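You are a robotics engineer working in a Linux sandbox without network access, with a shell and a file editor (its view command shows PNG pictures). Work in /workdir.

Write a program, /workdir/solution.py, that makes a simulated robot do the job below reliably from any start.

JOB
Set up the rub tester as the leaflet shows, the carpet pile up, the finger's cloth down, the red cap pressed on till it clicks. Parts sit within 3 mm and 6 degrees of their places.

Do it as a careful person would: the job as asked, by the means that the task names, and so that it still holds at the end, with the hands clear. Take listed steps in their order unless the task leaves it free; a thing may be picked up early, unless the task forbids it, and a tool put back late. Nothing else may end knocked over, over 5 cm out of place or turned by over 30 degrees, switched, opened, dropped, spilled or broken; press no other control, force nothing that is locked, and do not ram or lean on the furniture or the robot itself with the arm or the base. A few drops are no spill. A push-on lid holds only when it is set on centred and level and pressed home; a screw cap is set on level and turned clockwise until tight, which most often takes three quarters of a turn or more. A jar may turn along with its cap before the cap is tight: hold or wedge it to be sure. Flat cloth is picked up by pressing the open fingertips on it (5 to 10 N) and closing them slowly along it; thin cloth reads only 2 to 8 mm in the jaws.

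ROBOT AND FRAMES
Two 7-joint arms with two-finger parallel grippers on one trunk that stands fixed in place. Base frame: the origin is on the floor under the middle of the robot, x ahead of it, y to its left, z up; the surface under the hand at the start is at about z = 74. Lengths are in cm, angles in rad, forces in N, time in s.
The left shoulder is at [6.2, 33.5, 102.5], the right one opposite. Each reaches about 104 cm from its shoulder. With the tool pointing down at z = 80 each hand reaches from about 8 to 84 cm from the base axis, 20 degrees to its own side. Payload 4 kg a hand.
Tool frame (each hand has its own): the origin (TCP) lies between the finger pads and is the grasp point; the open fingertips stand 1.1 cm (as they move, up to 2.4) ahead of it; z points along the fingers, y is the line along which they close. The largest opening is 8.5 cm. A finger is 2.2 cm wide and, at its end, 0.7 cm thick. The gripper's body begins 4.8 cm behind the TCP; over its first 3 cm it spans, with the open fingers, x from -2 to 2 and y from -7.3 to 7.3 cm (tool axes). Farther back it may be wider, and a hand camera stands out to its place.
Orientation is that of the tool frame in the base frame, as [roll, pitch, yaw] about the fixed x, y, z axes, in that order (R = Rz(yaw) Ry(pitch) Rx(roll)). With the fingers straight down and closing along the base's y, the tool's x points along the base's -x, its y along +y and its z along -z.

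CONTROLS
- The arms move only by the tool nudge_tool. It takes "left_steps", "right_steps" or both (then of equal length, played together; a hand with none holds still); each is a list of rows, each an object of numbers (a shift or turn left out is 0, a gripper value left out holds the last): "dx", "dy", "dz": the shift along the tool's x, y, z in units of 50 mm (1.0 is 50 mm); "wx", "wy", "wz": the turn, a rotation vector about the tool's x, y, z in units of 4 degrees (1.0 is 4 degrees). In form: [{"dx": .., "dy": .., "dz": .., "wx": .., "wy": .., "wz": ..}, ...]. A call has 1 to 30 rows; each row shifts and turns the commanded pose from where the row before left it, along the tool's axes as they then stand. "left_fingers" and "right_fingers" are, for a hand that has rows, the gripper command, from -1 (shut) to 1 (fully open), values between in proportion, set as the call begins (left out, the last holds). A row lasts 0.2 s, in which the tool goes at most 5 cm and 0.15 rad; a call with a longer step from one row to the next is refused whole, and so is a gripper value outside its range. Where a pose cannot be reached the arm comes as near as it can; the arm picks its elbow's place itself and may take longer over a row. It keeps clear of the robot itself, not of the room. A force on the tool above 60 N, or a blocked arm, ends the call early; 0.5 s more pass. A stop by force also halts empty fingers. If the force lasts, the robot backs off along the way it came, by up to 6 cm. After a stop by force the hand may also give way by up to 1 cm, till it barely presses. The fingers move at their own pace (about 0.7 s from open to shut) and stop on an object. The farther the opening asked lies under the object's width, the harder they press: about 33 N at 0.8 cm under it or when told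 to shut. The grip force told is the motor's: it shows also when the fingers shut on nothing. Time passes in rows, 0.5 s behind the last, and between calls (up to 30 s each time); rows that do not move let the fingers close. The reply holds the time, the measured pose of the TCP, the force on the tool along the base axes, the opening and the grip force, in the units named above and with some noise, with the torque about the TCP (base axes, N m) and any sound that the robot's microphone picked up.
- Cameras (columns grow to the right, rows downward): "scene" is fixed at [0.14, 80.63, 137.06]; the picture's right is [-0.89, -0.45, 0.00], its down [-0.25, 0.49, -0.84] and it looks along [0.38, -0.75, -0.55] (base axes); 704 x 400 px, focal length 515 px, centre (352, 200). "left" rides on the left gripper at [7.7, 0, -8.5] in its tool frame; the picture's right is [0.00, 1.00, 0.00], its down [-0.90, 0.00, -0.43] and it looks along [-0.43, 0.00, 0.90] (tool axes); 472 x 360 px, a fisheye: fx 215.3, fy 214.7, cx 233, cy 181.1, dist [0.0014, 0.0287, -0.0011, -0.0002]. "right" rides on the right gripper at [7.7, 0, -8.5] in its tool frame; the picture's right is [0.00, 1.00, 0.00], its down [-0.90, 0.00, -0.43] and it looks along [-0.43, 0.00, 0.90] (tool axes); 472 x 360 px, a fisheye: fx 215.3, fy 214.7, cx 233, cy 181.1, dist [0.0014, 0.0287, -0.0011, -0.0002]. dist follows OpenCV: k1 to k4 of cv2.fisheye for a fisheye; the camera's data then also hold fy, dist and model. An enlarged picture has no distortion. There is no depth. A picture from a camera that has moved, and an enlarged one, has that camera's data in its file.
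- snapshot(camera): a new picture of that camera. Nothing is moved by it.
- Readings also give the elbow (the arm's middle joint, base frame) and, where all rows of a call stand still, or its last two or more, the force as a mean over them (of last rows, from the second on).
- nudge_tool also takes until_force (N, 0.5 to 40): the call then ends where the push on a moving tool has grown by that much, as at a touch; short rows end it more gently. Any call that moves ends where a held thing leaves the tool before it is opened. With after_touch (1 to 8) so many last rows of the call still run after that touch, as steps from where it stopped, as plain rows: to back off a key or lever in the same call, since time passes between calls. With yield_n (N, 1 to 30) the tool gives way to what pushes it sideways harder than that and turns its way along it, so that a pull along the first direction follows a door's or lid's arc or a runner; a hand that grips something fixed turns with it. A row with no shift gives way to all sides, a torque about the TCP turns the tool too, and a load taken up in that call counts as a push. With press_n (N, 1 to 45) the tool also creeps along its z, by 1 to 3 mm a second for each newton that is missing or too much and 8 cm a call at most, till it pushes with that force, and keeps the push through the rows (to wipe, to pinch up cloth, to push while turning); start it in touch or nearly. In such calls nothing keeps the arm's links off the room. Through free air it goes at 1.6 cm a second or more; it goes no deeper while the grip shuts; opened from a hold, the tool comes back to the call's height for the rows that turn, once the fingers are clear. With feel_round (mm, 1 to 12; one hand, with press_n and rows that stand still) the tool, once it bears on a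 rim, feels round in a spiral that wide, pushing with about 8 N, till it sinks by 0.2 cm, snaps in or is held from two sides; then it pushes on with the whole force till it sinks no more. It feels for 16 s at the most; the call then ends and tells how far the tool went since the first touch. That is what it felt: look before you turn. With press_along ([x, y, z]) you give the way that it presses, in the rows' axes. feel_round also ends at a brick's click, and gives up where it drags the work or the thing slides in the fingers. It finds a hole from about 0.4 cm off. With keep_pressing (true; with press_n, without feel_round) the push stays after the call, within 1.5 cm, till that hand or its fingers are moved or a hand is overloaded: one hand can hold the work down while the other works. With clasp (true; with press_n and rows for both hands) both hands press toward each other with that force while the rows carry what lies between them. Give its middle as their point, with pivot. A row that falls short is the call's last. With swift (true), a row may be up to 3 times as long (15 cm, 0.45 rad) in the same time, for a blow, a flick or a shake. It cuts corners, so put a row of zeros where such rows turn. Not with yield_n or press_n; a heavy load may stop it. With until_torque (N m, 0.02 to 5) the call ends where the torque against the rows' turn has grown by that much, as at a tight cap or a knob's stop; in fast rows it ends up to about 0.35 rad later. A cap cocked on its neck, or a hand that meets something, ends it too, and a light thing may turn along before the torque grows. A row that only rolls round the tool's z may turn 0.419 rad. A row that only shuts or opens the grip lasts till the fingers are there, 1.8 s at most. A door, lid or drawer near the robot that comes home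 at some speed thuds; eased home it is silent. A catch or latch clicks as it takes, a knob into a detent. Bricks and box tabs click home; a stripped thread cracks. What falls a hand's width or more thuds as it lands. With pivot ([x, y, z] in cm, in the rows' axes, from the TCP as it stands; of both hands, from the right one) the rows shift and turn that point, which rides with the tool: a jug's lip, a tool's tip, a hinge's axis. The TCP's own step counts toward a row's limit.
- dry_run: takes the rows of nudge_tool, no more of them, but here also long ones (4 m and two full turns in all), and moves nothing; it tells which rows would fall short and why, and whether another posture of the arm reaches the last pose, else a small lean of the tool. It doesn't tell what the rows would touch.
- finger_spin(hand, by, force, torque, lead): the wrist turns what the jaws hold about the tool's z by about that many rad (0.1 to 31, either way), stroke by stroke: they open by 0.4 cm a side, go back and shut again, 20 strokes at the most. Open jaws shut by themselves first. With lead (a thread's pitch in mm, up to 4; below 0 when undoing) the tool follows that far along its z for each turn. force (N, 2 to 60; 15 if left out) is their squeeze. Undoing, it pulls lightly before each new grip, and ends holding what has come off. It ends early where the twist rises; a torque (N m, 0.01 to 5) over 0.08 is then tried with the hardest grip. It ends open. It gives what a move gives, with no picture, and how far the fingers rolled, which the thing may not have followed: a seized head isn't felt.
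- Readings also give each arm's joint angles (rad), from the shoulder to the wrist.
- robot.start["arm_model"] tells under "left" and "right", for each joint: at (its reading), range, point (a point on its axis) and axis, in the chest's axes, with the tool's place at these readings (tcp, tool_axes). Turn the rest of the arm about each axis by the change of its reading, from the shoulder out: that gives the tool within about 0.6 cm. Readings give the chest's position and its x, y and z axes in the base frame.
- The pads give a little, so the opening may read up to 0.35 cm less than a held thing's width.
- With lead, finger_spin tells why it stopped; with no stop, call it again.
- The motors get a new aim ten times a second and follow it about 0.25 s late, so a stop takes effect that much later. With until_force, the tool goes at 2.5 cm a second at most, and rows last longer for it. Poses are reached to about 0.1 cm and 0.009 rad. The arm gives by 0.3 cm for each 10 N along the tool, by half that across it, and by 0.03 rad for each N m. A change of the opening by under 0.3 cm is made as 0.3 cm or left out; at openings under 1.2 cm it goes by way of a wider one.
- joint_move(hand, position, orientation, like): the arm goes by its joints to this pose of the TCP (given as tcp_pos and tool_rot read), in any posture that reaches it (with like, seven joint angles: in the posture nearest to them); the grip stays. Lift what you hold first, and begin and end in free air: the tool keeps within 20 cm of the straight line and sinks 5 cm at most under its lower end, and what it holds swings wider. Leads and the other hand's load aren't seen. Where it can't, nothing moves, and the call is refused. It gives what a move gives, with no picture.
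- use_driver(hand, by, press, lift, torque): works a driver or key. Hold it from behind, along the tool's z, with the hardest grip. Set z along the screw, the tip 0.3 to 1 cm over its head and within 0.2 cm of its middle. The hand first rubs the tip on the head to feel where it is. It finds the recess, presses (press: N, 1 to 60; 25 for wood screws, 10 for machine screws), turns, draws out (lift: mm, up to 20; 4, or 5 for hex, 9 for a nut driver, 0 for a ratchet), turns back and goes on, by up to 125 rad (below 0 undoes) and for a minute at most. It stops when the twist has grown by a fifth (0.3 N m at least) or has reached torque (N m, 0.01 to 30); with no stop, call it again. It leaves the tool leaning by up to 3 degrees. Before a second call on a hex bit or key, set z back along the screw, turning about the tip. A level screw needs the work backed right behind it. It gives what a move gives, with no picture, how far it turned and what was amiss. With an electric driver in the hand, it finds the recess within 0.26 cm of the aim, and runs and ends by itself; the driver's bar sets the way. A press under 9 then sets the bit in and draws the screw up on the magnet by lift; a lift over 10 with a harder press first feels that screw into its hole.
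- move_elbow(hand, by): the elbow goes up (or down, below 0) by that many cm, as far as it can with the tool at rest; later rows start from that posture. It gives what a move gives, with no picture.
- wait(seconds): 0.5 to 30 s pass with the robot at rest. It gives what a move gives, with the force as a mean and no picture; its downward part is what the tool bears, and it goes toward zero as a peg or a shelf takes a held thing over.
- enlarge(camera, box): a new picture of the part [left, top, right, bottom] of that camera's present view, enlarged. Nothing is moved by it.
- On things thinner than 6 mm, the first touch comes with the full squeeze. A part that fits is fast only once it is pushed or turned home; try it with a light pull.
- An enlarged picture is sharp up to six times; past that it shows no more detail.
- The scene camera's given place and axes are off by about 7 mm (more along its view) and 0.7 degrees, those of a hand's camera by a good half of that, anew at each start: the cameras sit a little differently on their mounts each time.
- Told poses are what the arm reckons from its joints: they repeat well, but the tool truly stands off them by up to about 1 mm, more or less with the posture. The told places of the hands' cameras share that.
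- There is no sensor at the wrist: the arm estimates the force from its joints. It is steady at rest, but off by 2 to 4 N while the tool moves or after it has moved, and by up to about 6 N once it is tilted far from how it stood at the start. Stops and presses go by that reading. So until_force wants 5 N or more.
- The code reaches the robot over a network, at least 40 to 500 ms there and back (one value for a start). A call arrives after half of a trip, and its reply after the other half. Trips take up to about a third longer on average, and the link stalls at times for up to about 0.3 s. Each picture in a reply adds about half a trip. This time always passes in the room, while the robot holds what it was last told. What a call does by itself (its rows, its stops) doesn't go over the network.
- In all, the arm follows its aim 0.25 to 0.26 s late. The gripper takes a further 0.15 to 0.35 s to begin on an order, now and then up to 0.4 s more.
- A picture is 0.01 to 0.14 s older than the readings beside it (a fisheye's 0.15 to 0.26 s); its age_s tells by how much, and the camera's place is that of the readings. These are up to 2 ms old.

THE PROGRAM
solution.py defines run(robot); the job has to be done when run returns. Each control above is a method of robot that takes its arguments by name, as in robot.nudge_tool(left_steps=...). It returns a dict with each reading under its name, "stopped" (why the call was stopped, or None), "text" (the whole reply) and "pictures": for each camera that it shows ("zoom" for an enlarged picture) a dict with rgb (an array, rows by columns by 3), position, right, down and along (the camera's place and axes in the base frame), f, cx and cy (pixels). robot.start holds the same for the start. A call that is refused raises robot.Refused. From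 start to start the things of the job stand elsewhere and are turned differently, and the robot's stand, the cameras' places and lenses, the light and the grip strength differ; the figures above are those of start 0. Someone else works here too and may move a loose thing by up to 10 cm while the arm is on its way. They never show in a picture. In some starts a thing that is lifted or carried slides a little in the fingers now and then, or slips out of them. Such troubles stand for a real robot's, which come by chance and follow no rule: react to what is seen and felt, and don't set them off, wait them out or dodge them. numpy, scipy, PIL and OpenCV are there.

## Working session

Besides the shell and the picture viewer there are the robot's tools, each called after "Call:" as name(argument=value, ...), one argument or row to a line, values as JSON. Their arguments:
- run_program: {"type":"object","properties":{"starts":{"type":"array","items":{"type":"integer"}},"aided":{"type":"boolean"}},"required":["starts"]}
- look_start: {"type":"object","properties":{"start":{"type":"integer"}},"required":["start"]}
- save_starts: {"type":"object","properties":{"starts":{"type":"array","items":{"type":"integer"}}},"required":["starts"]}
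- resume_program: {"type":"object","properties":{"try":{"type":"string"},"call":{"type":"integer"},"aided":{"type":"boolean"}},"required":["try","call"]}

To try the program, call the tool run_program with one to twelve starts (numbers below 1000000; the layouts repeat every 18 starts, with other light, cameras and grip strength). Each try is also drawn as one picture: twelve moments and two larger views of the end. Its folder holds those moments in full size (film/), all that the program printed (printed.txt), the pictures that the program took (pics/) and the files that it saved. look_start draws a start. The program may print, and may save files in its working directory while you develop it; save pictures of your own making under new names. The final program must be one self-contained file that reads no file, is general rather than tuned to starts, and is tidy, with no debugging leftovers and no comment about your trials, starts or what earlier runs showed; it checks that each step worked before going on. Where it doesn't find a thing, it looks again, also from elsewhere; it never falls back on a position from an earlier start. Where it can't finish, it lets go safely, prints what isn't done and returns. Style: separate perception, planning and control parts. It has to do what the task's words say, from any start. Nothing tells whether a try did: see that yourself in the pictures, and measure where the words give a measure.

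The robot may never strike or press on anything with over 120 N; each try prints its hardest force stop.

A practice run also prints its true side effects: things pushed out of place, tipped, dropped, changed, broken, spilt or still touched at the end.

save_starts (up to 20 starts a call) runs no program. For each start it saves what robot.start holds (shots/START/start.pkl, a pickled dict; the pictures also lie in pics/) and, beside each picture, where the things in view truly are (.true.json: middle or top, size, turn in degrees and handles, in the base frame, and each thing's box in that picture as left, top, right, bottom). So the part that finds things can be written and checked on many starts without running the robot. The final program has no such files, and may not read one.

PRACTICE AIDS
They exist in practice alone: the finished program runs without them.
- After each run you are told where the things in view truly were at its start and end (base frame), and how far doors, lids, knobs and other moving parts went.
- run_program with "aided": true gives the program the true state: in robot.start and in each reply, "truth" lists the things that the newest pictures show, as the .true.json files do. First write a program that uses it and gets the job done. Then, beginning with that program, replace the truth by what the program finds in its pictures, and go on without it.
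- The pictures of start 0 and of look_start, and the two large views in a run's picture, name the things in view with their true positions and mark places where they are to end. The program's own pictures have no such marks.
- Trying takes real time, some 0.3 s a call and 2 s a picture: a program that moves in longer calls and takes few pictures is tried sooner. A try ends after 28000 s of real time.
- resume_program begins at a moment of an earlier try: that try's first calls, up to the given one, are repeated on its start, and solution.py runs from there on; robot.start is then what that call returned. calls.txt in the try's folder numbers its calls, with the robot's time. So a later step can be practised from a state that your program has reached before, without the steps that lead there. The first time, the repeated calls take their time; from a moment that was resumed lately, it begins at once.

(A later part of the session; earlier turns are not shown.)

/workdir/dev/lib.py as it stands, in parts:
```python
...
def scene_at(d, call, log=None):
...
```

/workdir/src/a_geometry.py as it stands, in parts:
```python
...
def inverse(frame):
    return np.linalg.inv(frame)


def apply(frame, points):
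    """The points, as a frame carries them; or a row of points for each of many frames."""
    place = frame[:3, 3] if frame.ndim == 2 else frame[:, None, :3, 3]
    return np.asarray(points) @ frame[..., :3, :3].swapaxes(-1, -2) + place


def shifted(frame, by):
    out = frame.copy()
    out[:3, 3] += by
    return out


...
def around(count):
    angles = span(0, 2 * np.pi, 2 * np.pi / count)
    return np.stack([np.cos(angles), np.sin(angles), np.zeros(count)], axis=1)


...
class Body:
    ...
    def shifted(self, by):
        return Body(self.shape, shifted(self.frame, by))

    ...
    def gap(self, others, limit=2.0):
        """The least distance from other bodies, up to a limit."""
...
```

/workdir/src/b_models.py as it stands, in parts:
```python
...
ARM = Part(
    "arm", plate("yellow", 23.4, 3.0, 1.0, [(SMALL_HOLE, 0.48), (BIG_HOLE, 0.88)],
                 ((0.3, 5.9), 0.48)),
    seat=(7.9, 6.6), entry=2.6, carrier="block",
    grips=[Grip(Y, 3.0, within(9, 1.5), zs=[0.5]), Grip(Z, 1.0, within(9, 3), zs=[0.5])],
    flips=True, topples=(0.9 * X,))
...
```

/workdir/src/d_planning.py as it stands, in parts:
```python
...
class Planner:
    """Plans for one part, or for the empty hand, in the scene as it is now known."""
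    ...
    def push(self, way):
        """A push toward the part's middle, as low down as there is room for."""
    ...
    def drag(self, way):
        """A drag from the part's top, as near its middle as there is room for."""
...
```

Call:
run_program(
  starts=[50,53,49,51,52,55],
)

```text
start 50: the program ran to its end; ended at 2978 s after 1472 calls; force stops 0; side effects: none; picture: runs/020_start50/film.png
truly, at the start (base frame, cm): purple carpet specimen middle [56.3, -7.8, 74.5], turned -104.0 degrees; hold-down frame middle [42.1, -0.9, 74.4], turned -88.0 degrees; crank block middle [49.8, 46.4, 76.1], turned -39.0 degrees; rubbing arm middle [40.8, 38.3, 74.5], turned 85.0 degrees; rubbing finger middle [53.0, 26.3, 77.8], turned -128.0 degrees; blue ring weight middle [57.9, 41.1, 75.1], turned -167.0 degrees; red retaining cap middle [47.3, 22.1, 75.2], turned -113.0 degrees; green tube plug middle [38.6, -20.3, 74.7], turned 179.0 degrees; green tube plug middle [46.6, -20.3, 74.7], turned 179.0 degrees; yellow tube plug middle [54.6, -20.3, 74.7], turned 179.0 degrees
truly, at the end (base frame, cm): purple carpet specimen middle [63.5, 11.6, 77.5], turned -90.0 degrees; hold-down frame middle [63.4, 11.5, 78.4], turned 90.0 degrees; crank block middle [63.6, 32.5, 81.1], turned -94.0 degrees; rubbing arm middle [63.6, 24.0, 81.1], turned -91.0 degrees; rubbing finger middle [63.5, 14.1, 81.8], turned 55.0 degrees; blue ring weight middle [48.5, 20.0, 75.1], turned -108.0 degrees; red retaining cap middle [63.7, 34.3, 82.9], turned -130.0 degrees; leaflet middle [85.1, 15.4, 87.3], turned -96.0 degrees; blue tube plug middle [42.6, -38.3, 74.7], turned 179.0 degrees; blue tube plug middle [50.6, -38.3, 74.7], turned 179.0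 degrees; green tube plug middle [38.6, -20.3, 74.7], turned 179.0 degrees; green tube plug middle [46.6, -20.3, 74.7], turned 179.0 degrees; yellow tube plug middle [54.6, -20.3, 74.7], turned 179.0 degrees
Not done: not in place are the arm, cap, weight

start 53: the program ran to its end; ended at 2571 s after 1284 calls; force stops 0; side effects: ru weight is still touched; picture: runs/020_start53/film.png
truly, at the start (base frame, cm): purple carpet specimen middle [38.0, -11.6, 74.5], turned 159.0 degrees; hold-down frame middle [31.5, 4.3, 74.4], turned 124.0 degrees; crank block middle [39.4, 29.0, 76.1], turned -114.0 degrees; rubbing arm middle [31.5, 34.0, 74.5], turned -80.0 degrees; rubbing finger middle [39.3, 19.5, 77.8], turned -69.0 degrees; blue ring weight middle [44.0, 10.9, 75.1], turned -85.0 degrees; red retaining cap middle [47.0, 41.3, 75.2], turned -55.0 degrees
truly, at the end (base frame, cm): purple carpet specimen middle [53.5, 6.5, 77.5], turned -90.0 degrees; hold-down frame middle [53.5, 6.5, 78.4], turned -89.0 degrees; rubbing arm middle [53.5, 19.0, 81.1], turned -90.0 degrees; rubbing finger middle [53.4, 9.2, 81.8], turned 36.0 degrees; blue ring weight middle [10.4, -6.1, 15.1], turned 139.0 degrees; yellow tube plug middle [44.6, -25.3, 74.7], turned 179.0 degrees; leaflet middle [76.6, 18.5, 87.3], turned -88.0 degrees; blue tube plug middle [32.6, -43.3, 74.7], turned 179.0 degrees; blue tube plug middle [40.6, -43.3, 74.7], turned 179.0 degrees; green tube plug middle [36.6, -25.3, 74.7], turned 179.0 degrees; green tube plug middle [28.6, -25.3, 74.7], turned 179.0 degrees
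Not done: not in place are the weight

start 49: the program ran to its end; ended at 1426 s after 926 calls; force stops 0; side effects: none; picture: runs/020_start49/film.png
truly, at the start (base frame, cm): purple carpet specimen middle [46.4, 0.9, 74.5], turned -117.0 degrees; hold-down frame middle [35.5, 5.9, 74.4], turned -82.0 degrees; crank block middle [44.3, 43.6, 76.1], turned 80.0 degrees; rubbing arm middle [34.2, 28.4, 74.5], turned -84.0 degrees; rubbing finger middle [49.6, 30.9, 77.8], turned -100.0 degrees; blue ring weight middle [44.0, 16.2, 75.1], turned -18.0 degrees; red retaining cap middle [43.2, 27.6, 75.2], turned -117.0 degrees; green tube plug middle [33.6, -20.3, 74.7], turned 179.0 degrees; green tube plug middle [41.6, -20.3, 74.7], turned 179.0 degrees; yellow tube plug middle [49.6, -20.3, 74.7], turned 179.0 degrees
truly, at the end (base frame, cm): purple carpet specimen middle [58.4, 11.6, 77.5], turned -90.0 degrees; hold-down frame middle [58.5, 11.5, 78.4], turned -90.0 degrees; crank block middle [58.4, 32.5, 81.1], turned -89.0 degrees; rubbing arm middle [58.4, 24.1, 81.1], turned -90.0 degrees; rubbing finger middle [58.4, 14.2, 81.8], turned -40.0 degrees; blue ring weight middle [58.5, 14.2, 84.3], turned 132.0 degrees; red retaining cap middle [58.4, 34.3, 82.9], turned -65.0 degrees; leaflet middle [83.5, 23.8, 87.3], turned -96.0 degrees; blue tube plug middle [37.6, -38.3, 74.7], turned 179.0 degrees; blue tube plug middle [45.6, -38.3, 74.7], turned 179.0 degrees; green tube plug middle [33.6, -20.3, 74.7], turned 179.0 degrees; green tube plug middle [41.6, -20.3, 74.7], turned 179.0 degrees; yellow tube plug middle [49.6, -20.3, 74.7], turned 179.0 degrees

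start 51: the program ran to its end; ended at 1939 s after 1230 calls; force stops 0; side effects: none; picture: runs/020_start51/film.png
truly, at the start (base frame, cm): purple carpet specimen middle [50.2, 1.5, 74.5], turned -121.0 degrees; hold-down frame middle [55.3, -14.2, 74.4], turned 29.0 degrees; crank block middle [56.7, 37.7, 76.1], turned -89.0 degrees; rubbing arm middle [39.9, 23.6, 74.5], turned 80.0 degrees; rubbing finger middle [54.5, 17.8, 77.8], turned -71.0 degrees; blue ring weight middle [49.3, 15.4, 75.1], turned -102.0 degrees; red retaining cap middle [55.7, 29.3, 75.2], turned 133.0 degrees; green tube plug middle [38.6, -25.3, 74.7], turned 179.0 degrees; green tube plug middle [46.6, -25.3, 74.7], turned 179.0 degrees; yellow tube plug middle [54.6, -25.3, 74.7], turned 179.0 degrees
truly, at the end (base frame, cm): purple carpet specimen middle [63.6, 6.4, 77.5], turned -90.0 degrees; hold-down frame middle [63.5, 6.5, 78.4], turned -90.0 degrees; crank block middle [63.4, 27.5, 81.1], turned -89.0 degrees; rubbing arm middle [63.4, 19.1, 81.1], turned -90.0 degrees; rubbing finger middle [63.4, 9.2, 81.8], turned 173.0 degrees; blue ring weight middle [63.5, 9.2, 84.3], turned -87.0 degrees; red retaining cap middle [63.4, 29.3, 82.9], turned 68.0 degrees; leaflet middle [88.0, 23.0, 87.3], turned -83.0 degrees; blue tube plug middle [42.6, -43.3, 74.7], turned 179.0 degrees; green tube plug middle [38.6, -25.3, 74.7], turned 179.0 degrees; blue tube plug middle [50.6, -43.3, 74.7], turned 179.0 degrees; green tube plug middle [46.6, -25.3, 74.7], turned 179.0 degrees; yellow tube plug middle [54.6, -25.3, 74.7], turned 179.0 degrees

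start 52: the program ran to its end; ended at 2025 s after 929 calls; force stops 0; side effects: none; picture: runs/020_start52/film.png
truly, at the start (base frame, cm): purple carpet specimen middle [63.1, -3.3, 74.5], turned -31.0 degrees; hold-down frame middle [46.1, -0.1, 74.4], turned -71.0 degrees; crank block middle [59.2, 43.7, 76.1], turned -132.0 degrees; rubbing arm middle [46.1, 36.8, 74.5], turned -67.0 degrees; rubbing finger middle [58.1, 33.5, 77.8], turned -108.0 degrees; blue ring weight middle [51.8, 14.0, 75.1], turned -143.0 degrees; red retaining cap middle [57.5, 24.4, 75.2], turned -88.0 degrees; green tube plug middle [43.6, -20.3, 74.7], turned 179.0 degrees; green tube plug middle [51.6, -20.3, 74.7], turned 179.0 degrees; yellow tube plug middle [59.6, -20.3, 74.7], turned 179.0 degrees
truly, at the end (base frame, cm): purple carpet specimen middle [68.5, 11.4, 77.5], turned 90.0 degrees; hold-down frame middle [68.5, 11.5, 78.4], turned 90.0 degrees; crank block middle [68.5, 32.5, 81.1], turned -89.0 degrees; rubbing arm middle [60.4, 28.2, 74.5], turned -95.0 degrees; rubbing finger middle [55.3, 35.2, 74.8], turned -121.0 degrees; blue ring weight middle [51.8, 14.0, 75.1], turned -143.0 degrees; red retaining cap middle [49.6, 24.3, 75.2], turned 6.0 degrees; blue tube plug middle [47.6, -38.3, 74.7], turned 179.0 degrees; green tube plug middle [43.6, -20.3, 74.7], turned 179.0 degrees; blue tube plug middle [55.6, -38.3, 74.7], turned 179.0 degrees; leaflet middle [92.2, 11.1, 87.3], turned -80.0 degrees; green tube plug middle [51.6, -20.3, 74.7], turned 179.0 degrees
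Not done: not in place are the arm, cap, finger, weight

start 55: the program ran to its end; ended at 1764 s after 1090 calls; force stops 0; side effects: none; picture: runs/020_start55/film.png
truly, at the start (base frame, cm): purple carpet specimen middle [44.2, -1.6, 74.5], turned 149.0 degrees; hold-down frame middle [43.1, 13.4, 74.4], turned -24.0 degrees; crank block middle [47.8, 43.7, 76.1], turned -102.0 degrees; rubbing arm middle [36.4, 39.8, 74.5], turned 97.0 degrees; rubbing finger middle [49.5, 26.8, 77.8], turned -114.0 degrees; blue ring weight middle [58.9, 41.3, 75.1], turned 72.0 degrees; red retaining cap middle [36.3, 24.8, 75.2], turned -177.0 degrees; green tube plug middle [33.6, -20.3, 74.7], turned 179.0 degrees; green tube plug middle [41.6, -20.3, 74.7], turned 179.0 degrees; yellow tube plug middle [49.6, -20.3, 74.7], turned 179.0 degrees
truly, at the end (base frame, cm): purple carpet specimen middle [58.4, 11.5, 77.5], turned -90.0 degrees; hold-down frame middle [58.5, 11.5, 78.4], turned 90.0 degrees; crank block middle [58.6, 32.5, 81.1], turned -91.0 degrees; rubbing arm middle [58.4, 24.0, 81.1], turned -91.0 degrees; rubbing finger middle [58.3, 14.2, 81.8], turned -53.0 degrees; blue ring weight middle [58.3, 14.2, 84.3], turned -19.0 degrees; red retaining cap middle [58.6, 34.3, 82.9], turned 60.0 degrees; leaflet middle [81.5, 17.4, 87.3], turned -90.0 degrees; blue tube plug middle [37.6, -38.3, 74.7], turned 179.0 degrees; blue tube plug middle [45.6, -38.3, 74.7], turned 179.0 degrees; green tube plug middle [33.6, -20.3, 74.7], turned 179.0 degrees; green tube plug middle [41.6, -20.3, 74.7], turned 179.0 degrees; yellow tube plug middle [49.6, -20.3, 74.7], turned 179.0 degrees
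```

```bash
cd /workdir && python3 dev/sum2.py 020
```

```text
== 020_start49 #56!carpet isn't where it was seen car@(37,-14,0.4) 
  #120!DROP carpet car@(36,-12,0.4) 
  #244!DROP frame fra@(21,5,3.7)^(0,0.3,0.9) #289>fra seat g0 l18/0 
  #365!DROP block blo@(-11,-14,0.9) #408>blo seat g0 l2/0 
  #468!DROP arm arm@(6,-11,0.5) 
  #584!DROP cap cap@(4,-15,1.1) 
  #703!DROP finger fin@(18,0,6.6)^(0.1,0,1) #756>fin seat g0 l6/0 
  #822!DROP weight wei@(12,-12,1.1) 
  END #926 cpu 261.35
== 020_start50 
  #71!DROP carpet car@(28,-3,3.7)^(0.2,0,1) #115>car seat g0 l11/0 #160 down 0.52 #181 down 0.55 #182 the left tool went since the first touch: [0.11, 0.19, -0.04 felt 0.04 
  #215!DROP frame fra@(27,-10,0.5) 
  #329!DROP block blo@(-1,2,6.4)^(0,1,0) #372>blo REST t89 g1 l0/0 blo@(20,-15,1.4)^(1,0,0) #418>blo REST t0 g1 l30/60 untwist blo@(22,-15,0.8) 
  #537!DROP arm fin@(11,-10,0.8)^(0.7,-0.7,0) #599>arm seat g0 l10/0 #642 down 0.55 #661 down 0.53 #662 the left tool went since the first touch: [0.01, -0.82, -0.2 felt 0.28 #671!arm doesn't sit in its place arm@(8,0,7.5)^(0.2,0,1) #714>arm seat g0 l12/0 #754 down 0.34 
  #801!DROP cap cap@(10,-18,1.1) #892>fin REST t0 g0 l45/45 fin@(12,-13,2.6) 
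  #958!DROP finger fin@(18,0,6.6) 
  #1021!DROP weight wei@(4,-3,7.5)^(0,-0.8,0.6) #1064>wei seat g0 l39/15 #1116 final 1 #1116!tester doesn't look complete #1168 final 1 arm@(8,0,7.2) #1168!tester doesn't look complete arm@(8,0,7.1) #1209>wei REST t0 g0 l0/0 wei@(12,-15,1.1) #1257!cap is locked on cap@(-2,0,8.8) #1299!cap is locked on cap@(-2,0,8.8) #1339!cap is locked on cap@(-2,0,8.8) cap@(-2,0,8.8) cap@(-2,0,8.8) 
  END #1472 cpu 442.32
== 020_start51 
  #72!DROP carpet car@(23,-10,0.4) #114>car seat g0 l15/15 
  #189!DROP frame fra@(30,-12,0.5) 
  #303!DROP block blo@(0,-1,6.4)^(0,-1,0) #345>blo REST t0 g1 l60/30 blo@(24,-15,0.8) 
  #455!SLIP arm@(5,-10,4.0)^(0,-0.3,0.9) #501>arm seat g0 l17/0 #554>cap seat g0 l15/15 
  #580!DROP cap cap@(-7,-7,1.5)^(0.2,-0.4,-0.9) #621>cap REST t89 g0 l39/30 cap@(0,-13,1.2)^(1,0,0) #668>cap REST t89 g0 l1/0 cap@(0,-13,1.3)^(1,0,0.1) #712>cap REST t0 g0 l26/60 cap@(0,-13,1.1) 
  #827!DROP finger fin@(14,-11,0.8)^(1,-0.1,0) #868>wei REST t0 g0 l0/0 wei@(12,-21,1.1) #912>fin REST t0 g0 l60/30 #917>fin REST t0 g0 l37/45 #923>fin REST t0 g0 l60/30 #949!finger isn't in hand as it was taken fin@(16,-12,0.8)^(-1,-0.2,0) #994>fin REST t0 g0 l60/30 #1000>fin REST t0 g0 l40/45 untwist #1008>fin REST t0 g0 l29/60 untwist fin@(18,-13,2.6) 
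  #1127!SLIP wei@(13,-19,1.1) 
  END #1230 cpu 300.71
== 020_start52 
  #70!DROP carpet car@(33,-5,0.4) #115>car seat g0 l15/15 
  #197!SLIP fra@(32,-22,0.5) 
  #315!DROP block blo@(-11,-8,0.8) 
  #383!SLIP blo@(-2,-2,5.8) #423>blo seat g0 l1/0 #466 down 1.5 #485 down 1.51 #486 the left tool went since the first touch: [0.06, 0.04, 0.03] felt 0.23 
  #521!DROP arm fin@(-3,-12,0.8)^(-0.5,-0.9,0) #573>arm DRAG slid(-1.1,-6,-2.1) arm@(4,-8,0.5) #629>cap REST t0 g0 l30/30 cap@(8,-19,1.1) #676!there is no way to take arm arm@(4,-8,0.5) #719!there is no way to take arm arm@(4,-8,0.5) #760!there is no way to take arm arm@(4,-8,0.5) arm@(4,-8,0.5) arm@(4,-8,0.5) arm@(4,-8,0.5) 
  END #929 cpu 389.80
== 020_start53 #55!carpet isn't where it was seen car@(40,-10,0.4) 
  #126!DROP carpet car@(30,-8,2.5)^(0,-0.4,0.9) #168>car seat g0 l22/0 
  #237!DROP frame fra@(22,-13,2.1)^(0,-0.2,1) #280>fra seat g0 l11/0 
  #348!DROP block blo@(-1,-8,0.8) #393>blo REST t0 g1 l15/15 blo@(18,-21,0.8) #490>arm seat g0 l15/15 
  #516!DROP arm arm@(0,-11,0.5) 
  #634!DROP cap cap@(-2,0,8.7) 
  #710!DROP finger fin@(7,-14,2.6) 
  #830!DROP weight #886!weight isn't to be seen #934!weight isn't to be seen #984!weight isn't to be seen 
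  END #1284 cpu 485.15
== 020_start55 
  #73!DROP carpet car@(31,-11,0.4) 
  #188!DROP frame fra@(19,-11,2.2)^(0,-0.2,1) #228>fra seat g0 l12/0 
  #308!DROP block blo@(-4,-4,5.8) #350>blo seat g0 l1/0 
  #425!DROP arm arm@(8,-3,5.5) #467>arm seat g0 l1/0 
  #535!DROP cap cap@(0,-15,1.1)^(0,0,-1) #578>cap REST t89 g0 l30/60 untwist cap@(12,-15,1.2)^(-1,0,0) #628>cap REST t0 g0 l28/60 untwist cap@(12,-15,1.1) 
  #745!DROP finger fin@(12,-13,0.8)^(0.2,-1,0) #789>fin REST t89 g0 l0/0 fin@(10,-13,0.8)^(1,0,0) #826>fin REST t0 g0 l46/45 fin@(10,-15,2.6) 
  #934!DROP weight wei@(4,0,9.8)^(1,-0.2,0) #978>wei REST t0 g0 l45/45 untwist wei@(12,-15,1.1) 
  END #1090 cpu 271.46
```

```bash
cd /workdir && sed -n '/^#1116/,/^#1210/p' runs/020_start50/notes.txt | cut -c1-220; echo; sed -n '/^#912/,/^#950/p' runs/020_start51/notes.txt | cut -c1-200;  sed -n '/^#99[0-9]/,/^#1020/p' runs/020_start51/notes.txt | cut -c1-200 | head -24
```

```text
#1116   measure tester 0.92 [0.005 0.025 0.004] [0.000 0.000 0.002]
#1116   measure frame 0.95 [20.56 -0.09 4.11] [0.000 0.000 -0.001] {car 112/114/384 0.00}
#1116   measure arm 0.97 [8.05 0.14 6.59] [0.000 0.000 -0.024] {blo 0/0/105 0.00}
#1116   measure cap 0.89 [-2.21 0.19 7.61] [0.000 0.000 -0.000]
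#1116   measure weight 1.00 [17.82 -0.09 9.24] [0.000 0.000 0.007] {fin 5/12/12 0.97}
#1116 final 1
#1116 SETBACK the tester doesn't look complete [59.46 18.09 91.96]
#1148 leaflet 0.96 168.75 252.80 [85.39 15.31 73.98] -96.43
#1148 locate arm None 0.92 103/176 0.92 104/176
#1148    at [8.03 0.10 7.12] [0.00 0.00 1.00]
#1159 locate arm None 0.93 162/166 0.92 163/166 {cap 83/128/32 0.97, wei 200/210/97 1.00, car 415/459/384 0.00, fra 896/962/364 0.90, blo 0/0/105 0.95, fin 2/8/12 0.89}
#1159    at [8.03 0.09 7.15] [0.00 0.00 1.00]
#1168   measure tester 0.90 [-0.018 -0.025 0.002] [0.000 0.000 0.001]
#1168   measure frame 0.96 [20.55 -0.09 4.13] [0.000 0.000 -0.001] {car 109/145/384 0.00}
#1168   measure arm 0.97 [8.05 0.13 6.62] [0.000 0.000 -0.024] {blo 0/0/105 0.00}
#1168   measure cap 0.91 [-2.20 0.19 7.61] [0.000 0.000 -0.001]
#1168   measure weight 1.00 [17.82 -0.08 9.22] [0.000 0.000 0.007] {fin 5/12/12 0.97}
#1168 final 1
#1168 SETBACK the tester doesn't look complete [59.50 18.06 92.04]
#1198 leaflet 0.96 171.59 252.00 [85.41 15.29 73.97] -96.48
#1198 locate arm 0.82 -1/10 0.92 98/180 0.93 99/176
#1198    at [8.05 0.13 7.13] [0.00 0.00 1.00]
#1208 locate arm None 0.92 163/165 0.91 164/165 {cap 87/128/32 0.99, wei 197/205/97 1.00, car 417/459/384 0.00, fra 907/957/364 0.90, blo 0/0/105 0.95, fin 5/8/12 0.90}
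#1208    at [8.07 0.09 7.14] [0.00 0.00 1.00]
#1209 plan weight REST[ 12. -15.   1.] tilt 0 grip 0 at [-0.   0.   2.6] lean [0, 0] open 6.8
#1212 neighbours {arm 209/219/374 0.97}
#1213    follow 1.00 27/21 or 1.00 27/21 0.02
#1213 follow weight 1.00 27/21 0.06
#1218    follow 1.00 27/20 or 1.00 27/20 0.00
#1218 follow weight 1.00 27/20 0.02
#1232 grip 4.60 [-0.01 0.02 0.12] [-0.70 1.30 1.10]
#1237    follow 0.96 21/17 or 0.96 21/17 0.01
#1237 held weight 0.96 21/17 [0.026 0.013 -0.001] [0.001 0.011 -0.000]
#1240    follow 0.97 21/17 or 0.97 21/17 0.01
#1240 held weight 0.97 21/17 [-0.002 -0.001 0.002] [0.000 0.001 -0.000]
#1243 set down [0.01 -0.01 0.07] [-1.70 2.30 -0.60]
#1257 locate weight 0.96 86/65 0.00 0/0 0.95 85/65
#1257    at [11.98 -14.99 1.10] [0.00 0.00 1.00]
#1257 SETBACK the cap is locked on [46.98 23.67 85.57]
#1289 leaflet 0.98 175.92 252.00 [85.41 15.30 73.98] -96.40
#1289 locate cap None 0.98 27/44 0.97 28/44
#1289    at [-2.25 0.22 8.73] [0.00 0.00 1.00]
#1299 locate cap None 0.58 21/33 0.99 44/33 {arm 867/966/374 0.92, wei 435/456/97 0.99, car 428/468/384 0.00, fra 928/978/364 0.89, blo 0/0/105 0.96, fin 20/32/12 0.94}
#1299    at [-2.23 0.22 8.84] [0.00 0.00 1.00]
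#1299 SETBACK the cap is locked on [61.09 37.29 91.86]
#1328 leaflet 0.98 179.70 252.80 [85.39 15.28 73.97] -96.41
#1328 locate cap None 0.98 26/44 0.98 27/44
#1328    at [-2.24 0.22 8.73] [0.00 0.00 1.00]
#1339 locate cap None 0.58 21/33 1.00 44/33 {arm 853/959/374 0.92, wei 446/468/97 0.99, car 426/467/384 0.00, fra 916/984/364 0.91, blo 0/0/105 0.95, fin 20/32/12 0.95}
#1339    at [-2.22 0.22 8.80] [-0.00 0.00 1.00]
#1339 SETBACK the cap is locked on [61.17 37.31 91.78]
#1373 leaflet 0.98 178.11 252.80 [85.42 15.28 73.96] -96.47
#1373 locate cap None 0.99 26/44 0.98 28/44
#1373    at [-2.24 0.23 8.73] [0.00 0.00 1.00]
#1384 locate cap None 0.54 19/33 1.00 44/33 {arm 867/964/374 0.93, wei 431/452/97 0.99, car 423/467/384 0.00, fra 911/982/364 0.89, blo 0/0/105 0.95, fin 22/32/12 0.95}
#1384    at [-2.24 0.20 8.79] [0.00 0.01 1.00]
#1384 SETBACK the cap is locked on [61.10 37.23 91.76]
#1416 leaflet 0.98 172.31 250.40 [85.38 15.31 73.98] -96.45
#1416 locate cap None 0.99 27/44 0.98 28/44
#1416    at [-2.24 0.22 8.73] [0.00 0.00 1.00]
#1427 locate cap None 0.57 20/33 1.00 44/33 {arm 864/962/374 0.92, wei 437/460/97 0.99, car 427/468/384 0.00, fra 919/978/364 0.89, blo 0/0/105 0.94, fin 19/32/12 0.95}
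#1427    at [-2.21 0.23 8.85] [-0.01 0.00 1.00]
#1427 SETBACK the cap is locked on [61.15 37.32 91.89]
#1458 leaflet 0.98 178.31 251.20 [85.40 15.30 73.97] -96.48
#1458 locate cap None 0.98 27/44 0.97 28/44
#1458    at [-2.25 0.26 8.73] [0.00 0.00 1.00]
#1468 locate cap None 0.58 22/33 1.00 44/33 {arm 861/958/374 0.93, wei 445/464/97 1.00, car 429/468/384 0.00, fra 913/982/364 0.89, blo 0/0/105 0.96, fin 21/32/12 0.96}
#1468    at [-2.23 0.22 8.81] [0.00 0.00 1.00]
#1468 SETBACK the cap is locked on [61.17 37.31 91.83]
#1472 cpu 442.32

#912 plan finger REST[ 20. -13.   3.] tilt 0 grip 0 at [ 1.8 -0.   4.7] lean [60, 30] open 3.8
#915 neighbours {wei 88/97/97 1.00}
#916    follow 0.65 16/21 or 0.72 17/21 1.11
#916 follow finger 0.72 17/21 1.01
#917 plan finger REST[ 18. -13.   3.] tilt 0 grip 0 at [ 1.6 -0.   4.4] lean [37, 45] open 3.8
#921 neighbours {wei 90/97/97 0.99}
#922    follow 0.58 14/20 or 0.68 17/20 0.73
#922 follow finger 0.68 17/20 1.14
#923 plan finger REST[ 18. -13.   3.] tilt 0 grip 0 at [ 1.8 -0.   4.7] lean [60, 30] open 3.8
#926 neighbours {wei 90/97/97 1.00}
#927    follow 0.65 16/21 or 0.73 14/21 1.15
#927 follow finger 0.65 16/21 0.21
#932    follow 0.85 16/21 or 0.85 17/21 0.14
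#932 follow finger 0.85 16/21 0.26
#945 grip 1.60 [0.03 0.07 -0.03] [-0.60 -0.30 1.20]
#949    follow 0.71 4/15 or 0.68 8/23 4.52
#949 held finger 0.71 4/15 [0.025 0.043 0.018] [-0.004 0.005 0.000]
#949 SETBACK the finger isn't in the hand as it was taken [50.45 10.80 80.26]
#982 leaflet 0.89 113.23 254.40 [88.05 22.90 74.10] -83.35
#982 locate finger 0.50 18/141 0.41 -29/63 0.77 78/126
#982    at [15.66 -11.59 0.80] [-0.97 -0.24 0.00]
#993 locate finger 0.20 -5/68 0.00 0/0 0.75 55/64 {arm 989/1197/436 0.96, cap 93/128/32 0.99, wei 536/582/97 0.99, car 444/477/384 0.00, fra 956/990/364 0.94, blo 0/0/105 0.96}
#993    at [15.66 -11.60 0.81] [-0.97 -0.25 -0.00]
#994 plan finger REST[ 18. -13.   3.] tilt 0 grip 0 at [-1.7  0.   4.7] lean [60, 30] open 3.8
#998 neighbours {wei 0/0/97 0.00}
#999    follow 0.63 14/21 or 0.72 18/21 0.51
#999 follow finger 0.72 18/21 0.57
#1000 plan finger REST[ 20. -15.   3.] tilt 0 grip 0 at [1.7 0.  4.4] lean [40, 45] open 3.8
#1001 untwist [42.01 13.54 106.01] [-1.17 0.59 -1.35 2.11 2.43 -0.69 -1.42]
#1006 neighbours {wei 83/97/97 0.92}
#1007    follow 0.62 17/23 or 0.73 19/23 0.60
#1007 follow finger 0.73 19/23 0.69
#1008 plan finger REST[ 18. -13.   3.] tilt 0 grip 0 at [2.1 0.  4. ] lean [29, 60] open 3.8
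#1012 neighbours {wei 85/97/97 0.93}
#1013    follow 0.76 17/22 or 0.75 17/22 0.10
#1013 follow finger 0.76 17/22 0.13
#1018    follow 0.80 19/23 or 0.68 19/23 0.24
#1018 follow finger 0.80 19/23 0.13
#1025 grip 1.60 [-0.018 -0.008 0.008] [-0.50 -1.50 1.60]
#1029    follow 0.97 14/17 or 0.52 14/21 2.98
#1029 held finger 0.97 14/17 [-0.039 -0.042 -0.005] [0.004 -0.011 0.000]
#1032    follow 0.96 14/18 or 0.49 13/21 2.95
#1032 held finger 0.96 14/18 [-0.006 -0.002 -0.011] [0.001 -0.001 0.000]
#1035 set down [0.02 0.03 0.12] [-0.60 -1.40 3.90]
#1039 untwist [41.94 8.79 105.96] [1.64 0.11 0.47 2.30 -1.72 -0.91 0.91]
#1053 locate finger 0.90 46/71 0.00 0/0 0.89 47/71
#1053    at [18.01 -13.12 2.56] [0.00 0.00 1.00]
#1054 plan finger seat grip 0 at [-0.   0.   6.4] lean [0, 0] open 3.8
#1057 neighbours {wei 86/97/97 1.00}
#1058    follow 0.99 19/23 or 0.99 19/23 0.00
#1058 follow finger 0.99 19/23 0.05
#1063    follow 0.97 19/23 or 0.97 19/23 0.00
#1063 follow finger 0.97 19/23 0.01
#1075 grip 1.60 [0.002 -0.041 0.001] [-0.50 -0.60 1.00]
#1082    follow 0.98 10/17 or 0.44 6/22 3.15
#1082 held finger 0.98 10/17 [0.017 -0.033 0.050] [0.010 -0.014 0.000]
#1082   measure tester 0.98 [-0.018 0.055 0.000] [0.000 0.000 0.001]
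#1082   measure arm 0.98 [8.00 -0.07 6.62] [0.000 0.000 0.001]
#1086    follow 0.98 10/18 or 0.45 5/23 2.77
#1086 held finger 0.98 10/18 [-0.001 0.003 0.008] [0.001 -0.001 0.000]
#1086   measure tester 0.97 [-0.002 0.009 -0.007] [0.000 0.000 -0.000]
#1086   measure arm 1.00 [7.99 -0.07 6.62] [0.000 0.000 0.001]
#1096 down [-0.03 0.02 0.09] [1.50 -1.00 1.80]   
#1103   measure tester 0.91 [0.020 -0.029 0.003] [0.000 0.000 0.001]
#1103   measure finger 1.00 [17.88 -0.06 4.00] [0.000 0.000 -0.001]
#1103 fitted finger {blo 0/0/105 0.00, car 85/90/384 0.00, cap 0/0/32 0.00, fra 286/308/364 1.00, arm 289/290/364 1.00}
#1104 plan weight seat grip 0 at [-0.   0.   2.6] lean [0, 0] open 6.8
#1108 neighbours
#1109    follow 0.99 27/22 or 0.99 27/22 0.00
#1109 follow weight 0.99 27/22 0.11
#1114    follow 0.99 28/22 or 0.99 28/22 0.00
#1114 follow weight 0.99 28/22 0.04
#1125 grip 4.60 [0.040 -0.039 0.054] [-0.50 -0.30 0.10]
#1127 TEXT stopped in row 5 (left hand): the held thing left the tool; the commanded pose is now the measured one
#1127 SETBACK stopped in row 5 (left hand): the held thing left the tool; the commanded pose is now the measured one [50.07 12.77 83.49]
#1161 leaflet 0.95 143.98 252.00 [88.17 22.95 74.13] -83.02
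#1161 locate weight 0.99 96/126 0.31 -49/84 0.99 94/127
#1161    at [12.75 -18.99 1.10] [0.00 0.00 1.00]
#1171 locate weight 0.97 86/65 0.00 0/0 0.97 84/65 {arm 830/890/364 0.90, cap 94/128/32 1.00, car 404/446/384 0.00, fra 946/989/364 0.90, blo 0/0/105 0.96, fin 25/48/12 0.94}
#1171    at [12.70 -18.91 1.10] [0.00 0.00 1.00]
#1172 plan weight seat grip 0 at [-0.   0.   2.6] lean [0, 0] open 6.8
#1176 neighbours
#1177    follow 0.98 27/22 or 0.98 27/22 0.00
#1177 follow weight 0.98 27/22 0.06
#1181    follow 0.98 27/22 or 0.98 27/22 0.00
#1181 follow weight 0.98 27/22 0.01
#1190 grip 4.44 [0.007 0.006 0.004] [0.20 -0.70 1.50]
#1196    follow 0.98 17/15 or 0.98 18/15 0.03
#1196 held weight 0.98 17/15 [-0.015 -0.047 0.002] [0.000 0.010 -0.000]
#1196   measure tester 0.98 [0.002 0.036 -0.009] [0.000 0.000 -0.000]
#1196   measure finger 0.00 [17.88 -0.06 4.00] [0.000 0.000 -0.001]
#1200    follow 0.98 17/15 or 0.98 17/15 0.01
#1200 held weight 0.98 17/15 [0.002 -0.001 -0.000] [0.000 0.002 -0.000]
#1200   measure tester 0.98 [-0.022 -0.010 0.011] [0.000 0.000 0.000]
#1200   measure finger 0.00 [17.88 -0.06 4.00] [0.000 0.000 -0.001]
#1210 down [0.049 0.030 0.019] [-0.40 -1.20 -1.10]   
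#1217   measure tester 0.95 [-0.012 0.015 -0.002] [0.000 0.000 -0.000]
#1217   measure weight 1.00 [17.82 -0.04 9.20] [0.000 0.000 0.002]
#1217 fitted weight {blo 0/0/105 0.00, car 17/17/384 0.00, cap 0/0/32 0.00, fin 2/4/12 0.00, fra 195/220/364 0.99, arm 238/239/364 0.99}
#1226   measure tester 0.96 [0.021 -0.034 0.005] [0.000 0.000 0.002]
#1226   measure frame 0.95 [20.55 0.01 4.10] [0.000 0.000 -0.002] {car 114/115/384 0.00}
#1226   measure arm 0.98 [7.97 -0.02 6.63] [0.000 0.000 -0.003] {blo 0/0/105 0.00}
#1226   measure cap 0.96 [-2.27 -0.08 7.60] [0.000 0.000 -0.003]
#1226   measure weight 0.99 [17.78 -0.04 9.24] [0.000 0.000 0.002] {fin 7/12/12 1.00}
#1226 final 0
#1230 cpu 300.71
#993 locate finger 0.20 -5/68 0.00 0/0 0.75 55/64 {arm 989/1197/436 0.96, cap 93/128/32 0.99, wei 536/582/97 0.99, car 444/477/384 0.00, fra 956/990/364 0.94, blo 0/0/105 0.96}
#993    at [15.66 -11.60 0.81] [-0.97 -0.25 -0.00]
#994 plan finger REST[ 18. -13.   3.] tilt 0 grip 0 at [-1.7  0.   4.7] lean [60, 30] open 3.8
#998 neighbours {wei 0/0/97 0.00}
#999    follow 0.63 14/21 or 0.72 18/21 0.51
#999 follow finger 0.72 18/21 0.57
#1000 plan finger REST[ 20. -15.   3.] tilt 0 grip 0 at [1.7 0.  4.4] lean [40, 45] open 3.8
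#1001 untwist [42.01 13.54 106.01] [-1.17 0.59 -1.35 2.11 2.43 -0.69 -1.42]
#1006 neighbours {wei 83/97/97 0.92}
#1007    follow 0.62 17/23 or 0.73 19/23 0.60
#1007 follow finger 0.73 19/23 0.69
#1008 plan finger REST[ 18. -13.   3.] tilt 0 grip 0 at [2.1 0.  4. ] lean [29, 60] open 3.8
#1012 neighbours {wei 85/97/97 0.93}
#1013    follow 0.76 17/22 or 0.75 17/22 0.10
#1013 follow finger 0.76 17/22 0.13
#1018    follow 0.80 19/23 or 0.68 19/23 0.24
#1018 follow finger 0.80 19/23 0.13
#1025 grip 1.60 [-0.018 -0.008 0.008] [-0.50 -1.50 1.60]
#1029    follow 0.97 14/17 or 0.52 14/21 2.98
#1029 held finger 0.97 14/17 [-0.039 -0.042 -0.005] [0.004 -0.011 0.000]
#1032    follow 0.96 14/18 or 0.49 13/21 2.95
#1032 held finger 0.96 14/18 [-0.006 -0.002 -0.011] [0.001 -0.001 0.000]
#1035 set down [0.02 0.03 0.12] [-0.60 -1.40 3.90]
#1039 untwist [41.94 8.79 105.96] [1.64 0.11 0.47 2.30 -1.72 -0.91 0.91]
```

```bash
cd /workdir && cat > dev/t25.py <<'EOF'
exec(open('/workdir/dev/lib.py').read())
sc,reach,_=scene_at('020_start52',719)
o=inverse(sc.origin)
for n,b in sc.bodies.items(): print(n,np.round(apply(o,b.middle),1),np.round((o@b.frame)[:3,0],2))
P=Planner(sc,reach,ARM); body=P.body
print(body.gap(P.obstacles))
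for way in 6*around(16):
    print(np.round(o[:3,:3]@way,1),[round(body.shifted(s*way).gap(P.obstacles),2) for s in (0.2,0.5,1)], P.push(way) is not None, P.drag(way) is not None)
EOF
python3 dev/t25.py
```

```text
tester [12.5  0.   2.5] [1. 0. 0.]
leaflet [21.4 21.4 13.3] [0.98 0.18 0.  ]
cap [  7.7 -18.9   1.1] [-0.31  0.95  0.  ]
weight [ 17.9 -16.7   1.1] [ 0.83 -0.56  0.  ]
carpet [20.6 -0.   3.4] [ 1. -0.  0.]
frame [20.5  0.   4.5] [1. 0. 0.]
block [-0.5  0.   5.8] [1.   0.01 0.  ]
finger [ -2.6 -12.1   0.8] [ 0. -0. -1.]
arm [ 3.7 -8.1  0.5] [ 1.   -0.08  0.  ]
0.3574626056079424
[-1.2  5.9  0. ] [np.float64(-0.71), np.float64(-1.0), np.float64(-1.0)] False False
[-3.3  5.   0. ] [np.float64(-0.51), np.float64(-1.0), np.float64(-1.0)] False False
[-5.   3.3  0. ] [np.float64(-0.18), np.float64(-0.99), np.float64(-1.0)] True False
[-5.9  1.2  0. ] [np.float64(0.23), np.float64(0.04), np.float64(-0.27)] True True
[-5.9 -1.2  0. ] [np.float64(0.09), np.float64(-0.39), np.float64(-0.6)] False True
[-5.  -3.3  0. ] [np.float64(-0.32), np.float64(-0.6), np.float64(-0.58)] False True
[-3.3 -5.   0. ] [np.float64(-0.47), np.float64(-0.6), np.float64(-0.59)] False True
[-1.2 -5.9  0. ] [np.float64(-0.52), np.float64(-0.59), np.float64(-0.6)] False True
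[ 1.2 -5.9  0. ] [np.float64(-0.5), np.float64(-0.59), np.float64(-0.8)] False True
[ 3.3 -5.   0. ] [np.float64(-0.47), np.float64(-0.59), np.float64(-0.99)] False True
[ 5.  -3.3  0. ] [np.float64(-0.16), np.float64(-0.6), np.float64(-0.59)] False True
[ 5.9 -1.2  0. ] [np.float64(0.24), np.float64(0.07), np.float64(-0.21)] False True
[5.9 1.2 0. ] [np.float64(0.04), np.float64(-0.41), np.float64(-1.0)] False True
[5.  3.3 0. ] [np.float64(-0.35), np.float64(-1.0), np.float64(-1.0)] False False
[3.3 5.  0. ] [np.float64(-0.62), np.float64(-1.0), np.float64(-1.0)] False False
[1.2 5.9 0. ] [np.float64(-0.76), np.float64(-1.0), np.float64(-1.0)] False False
```

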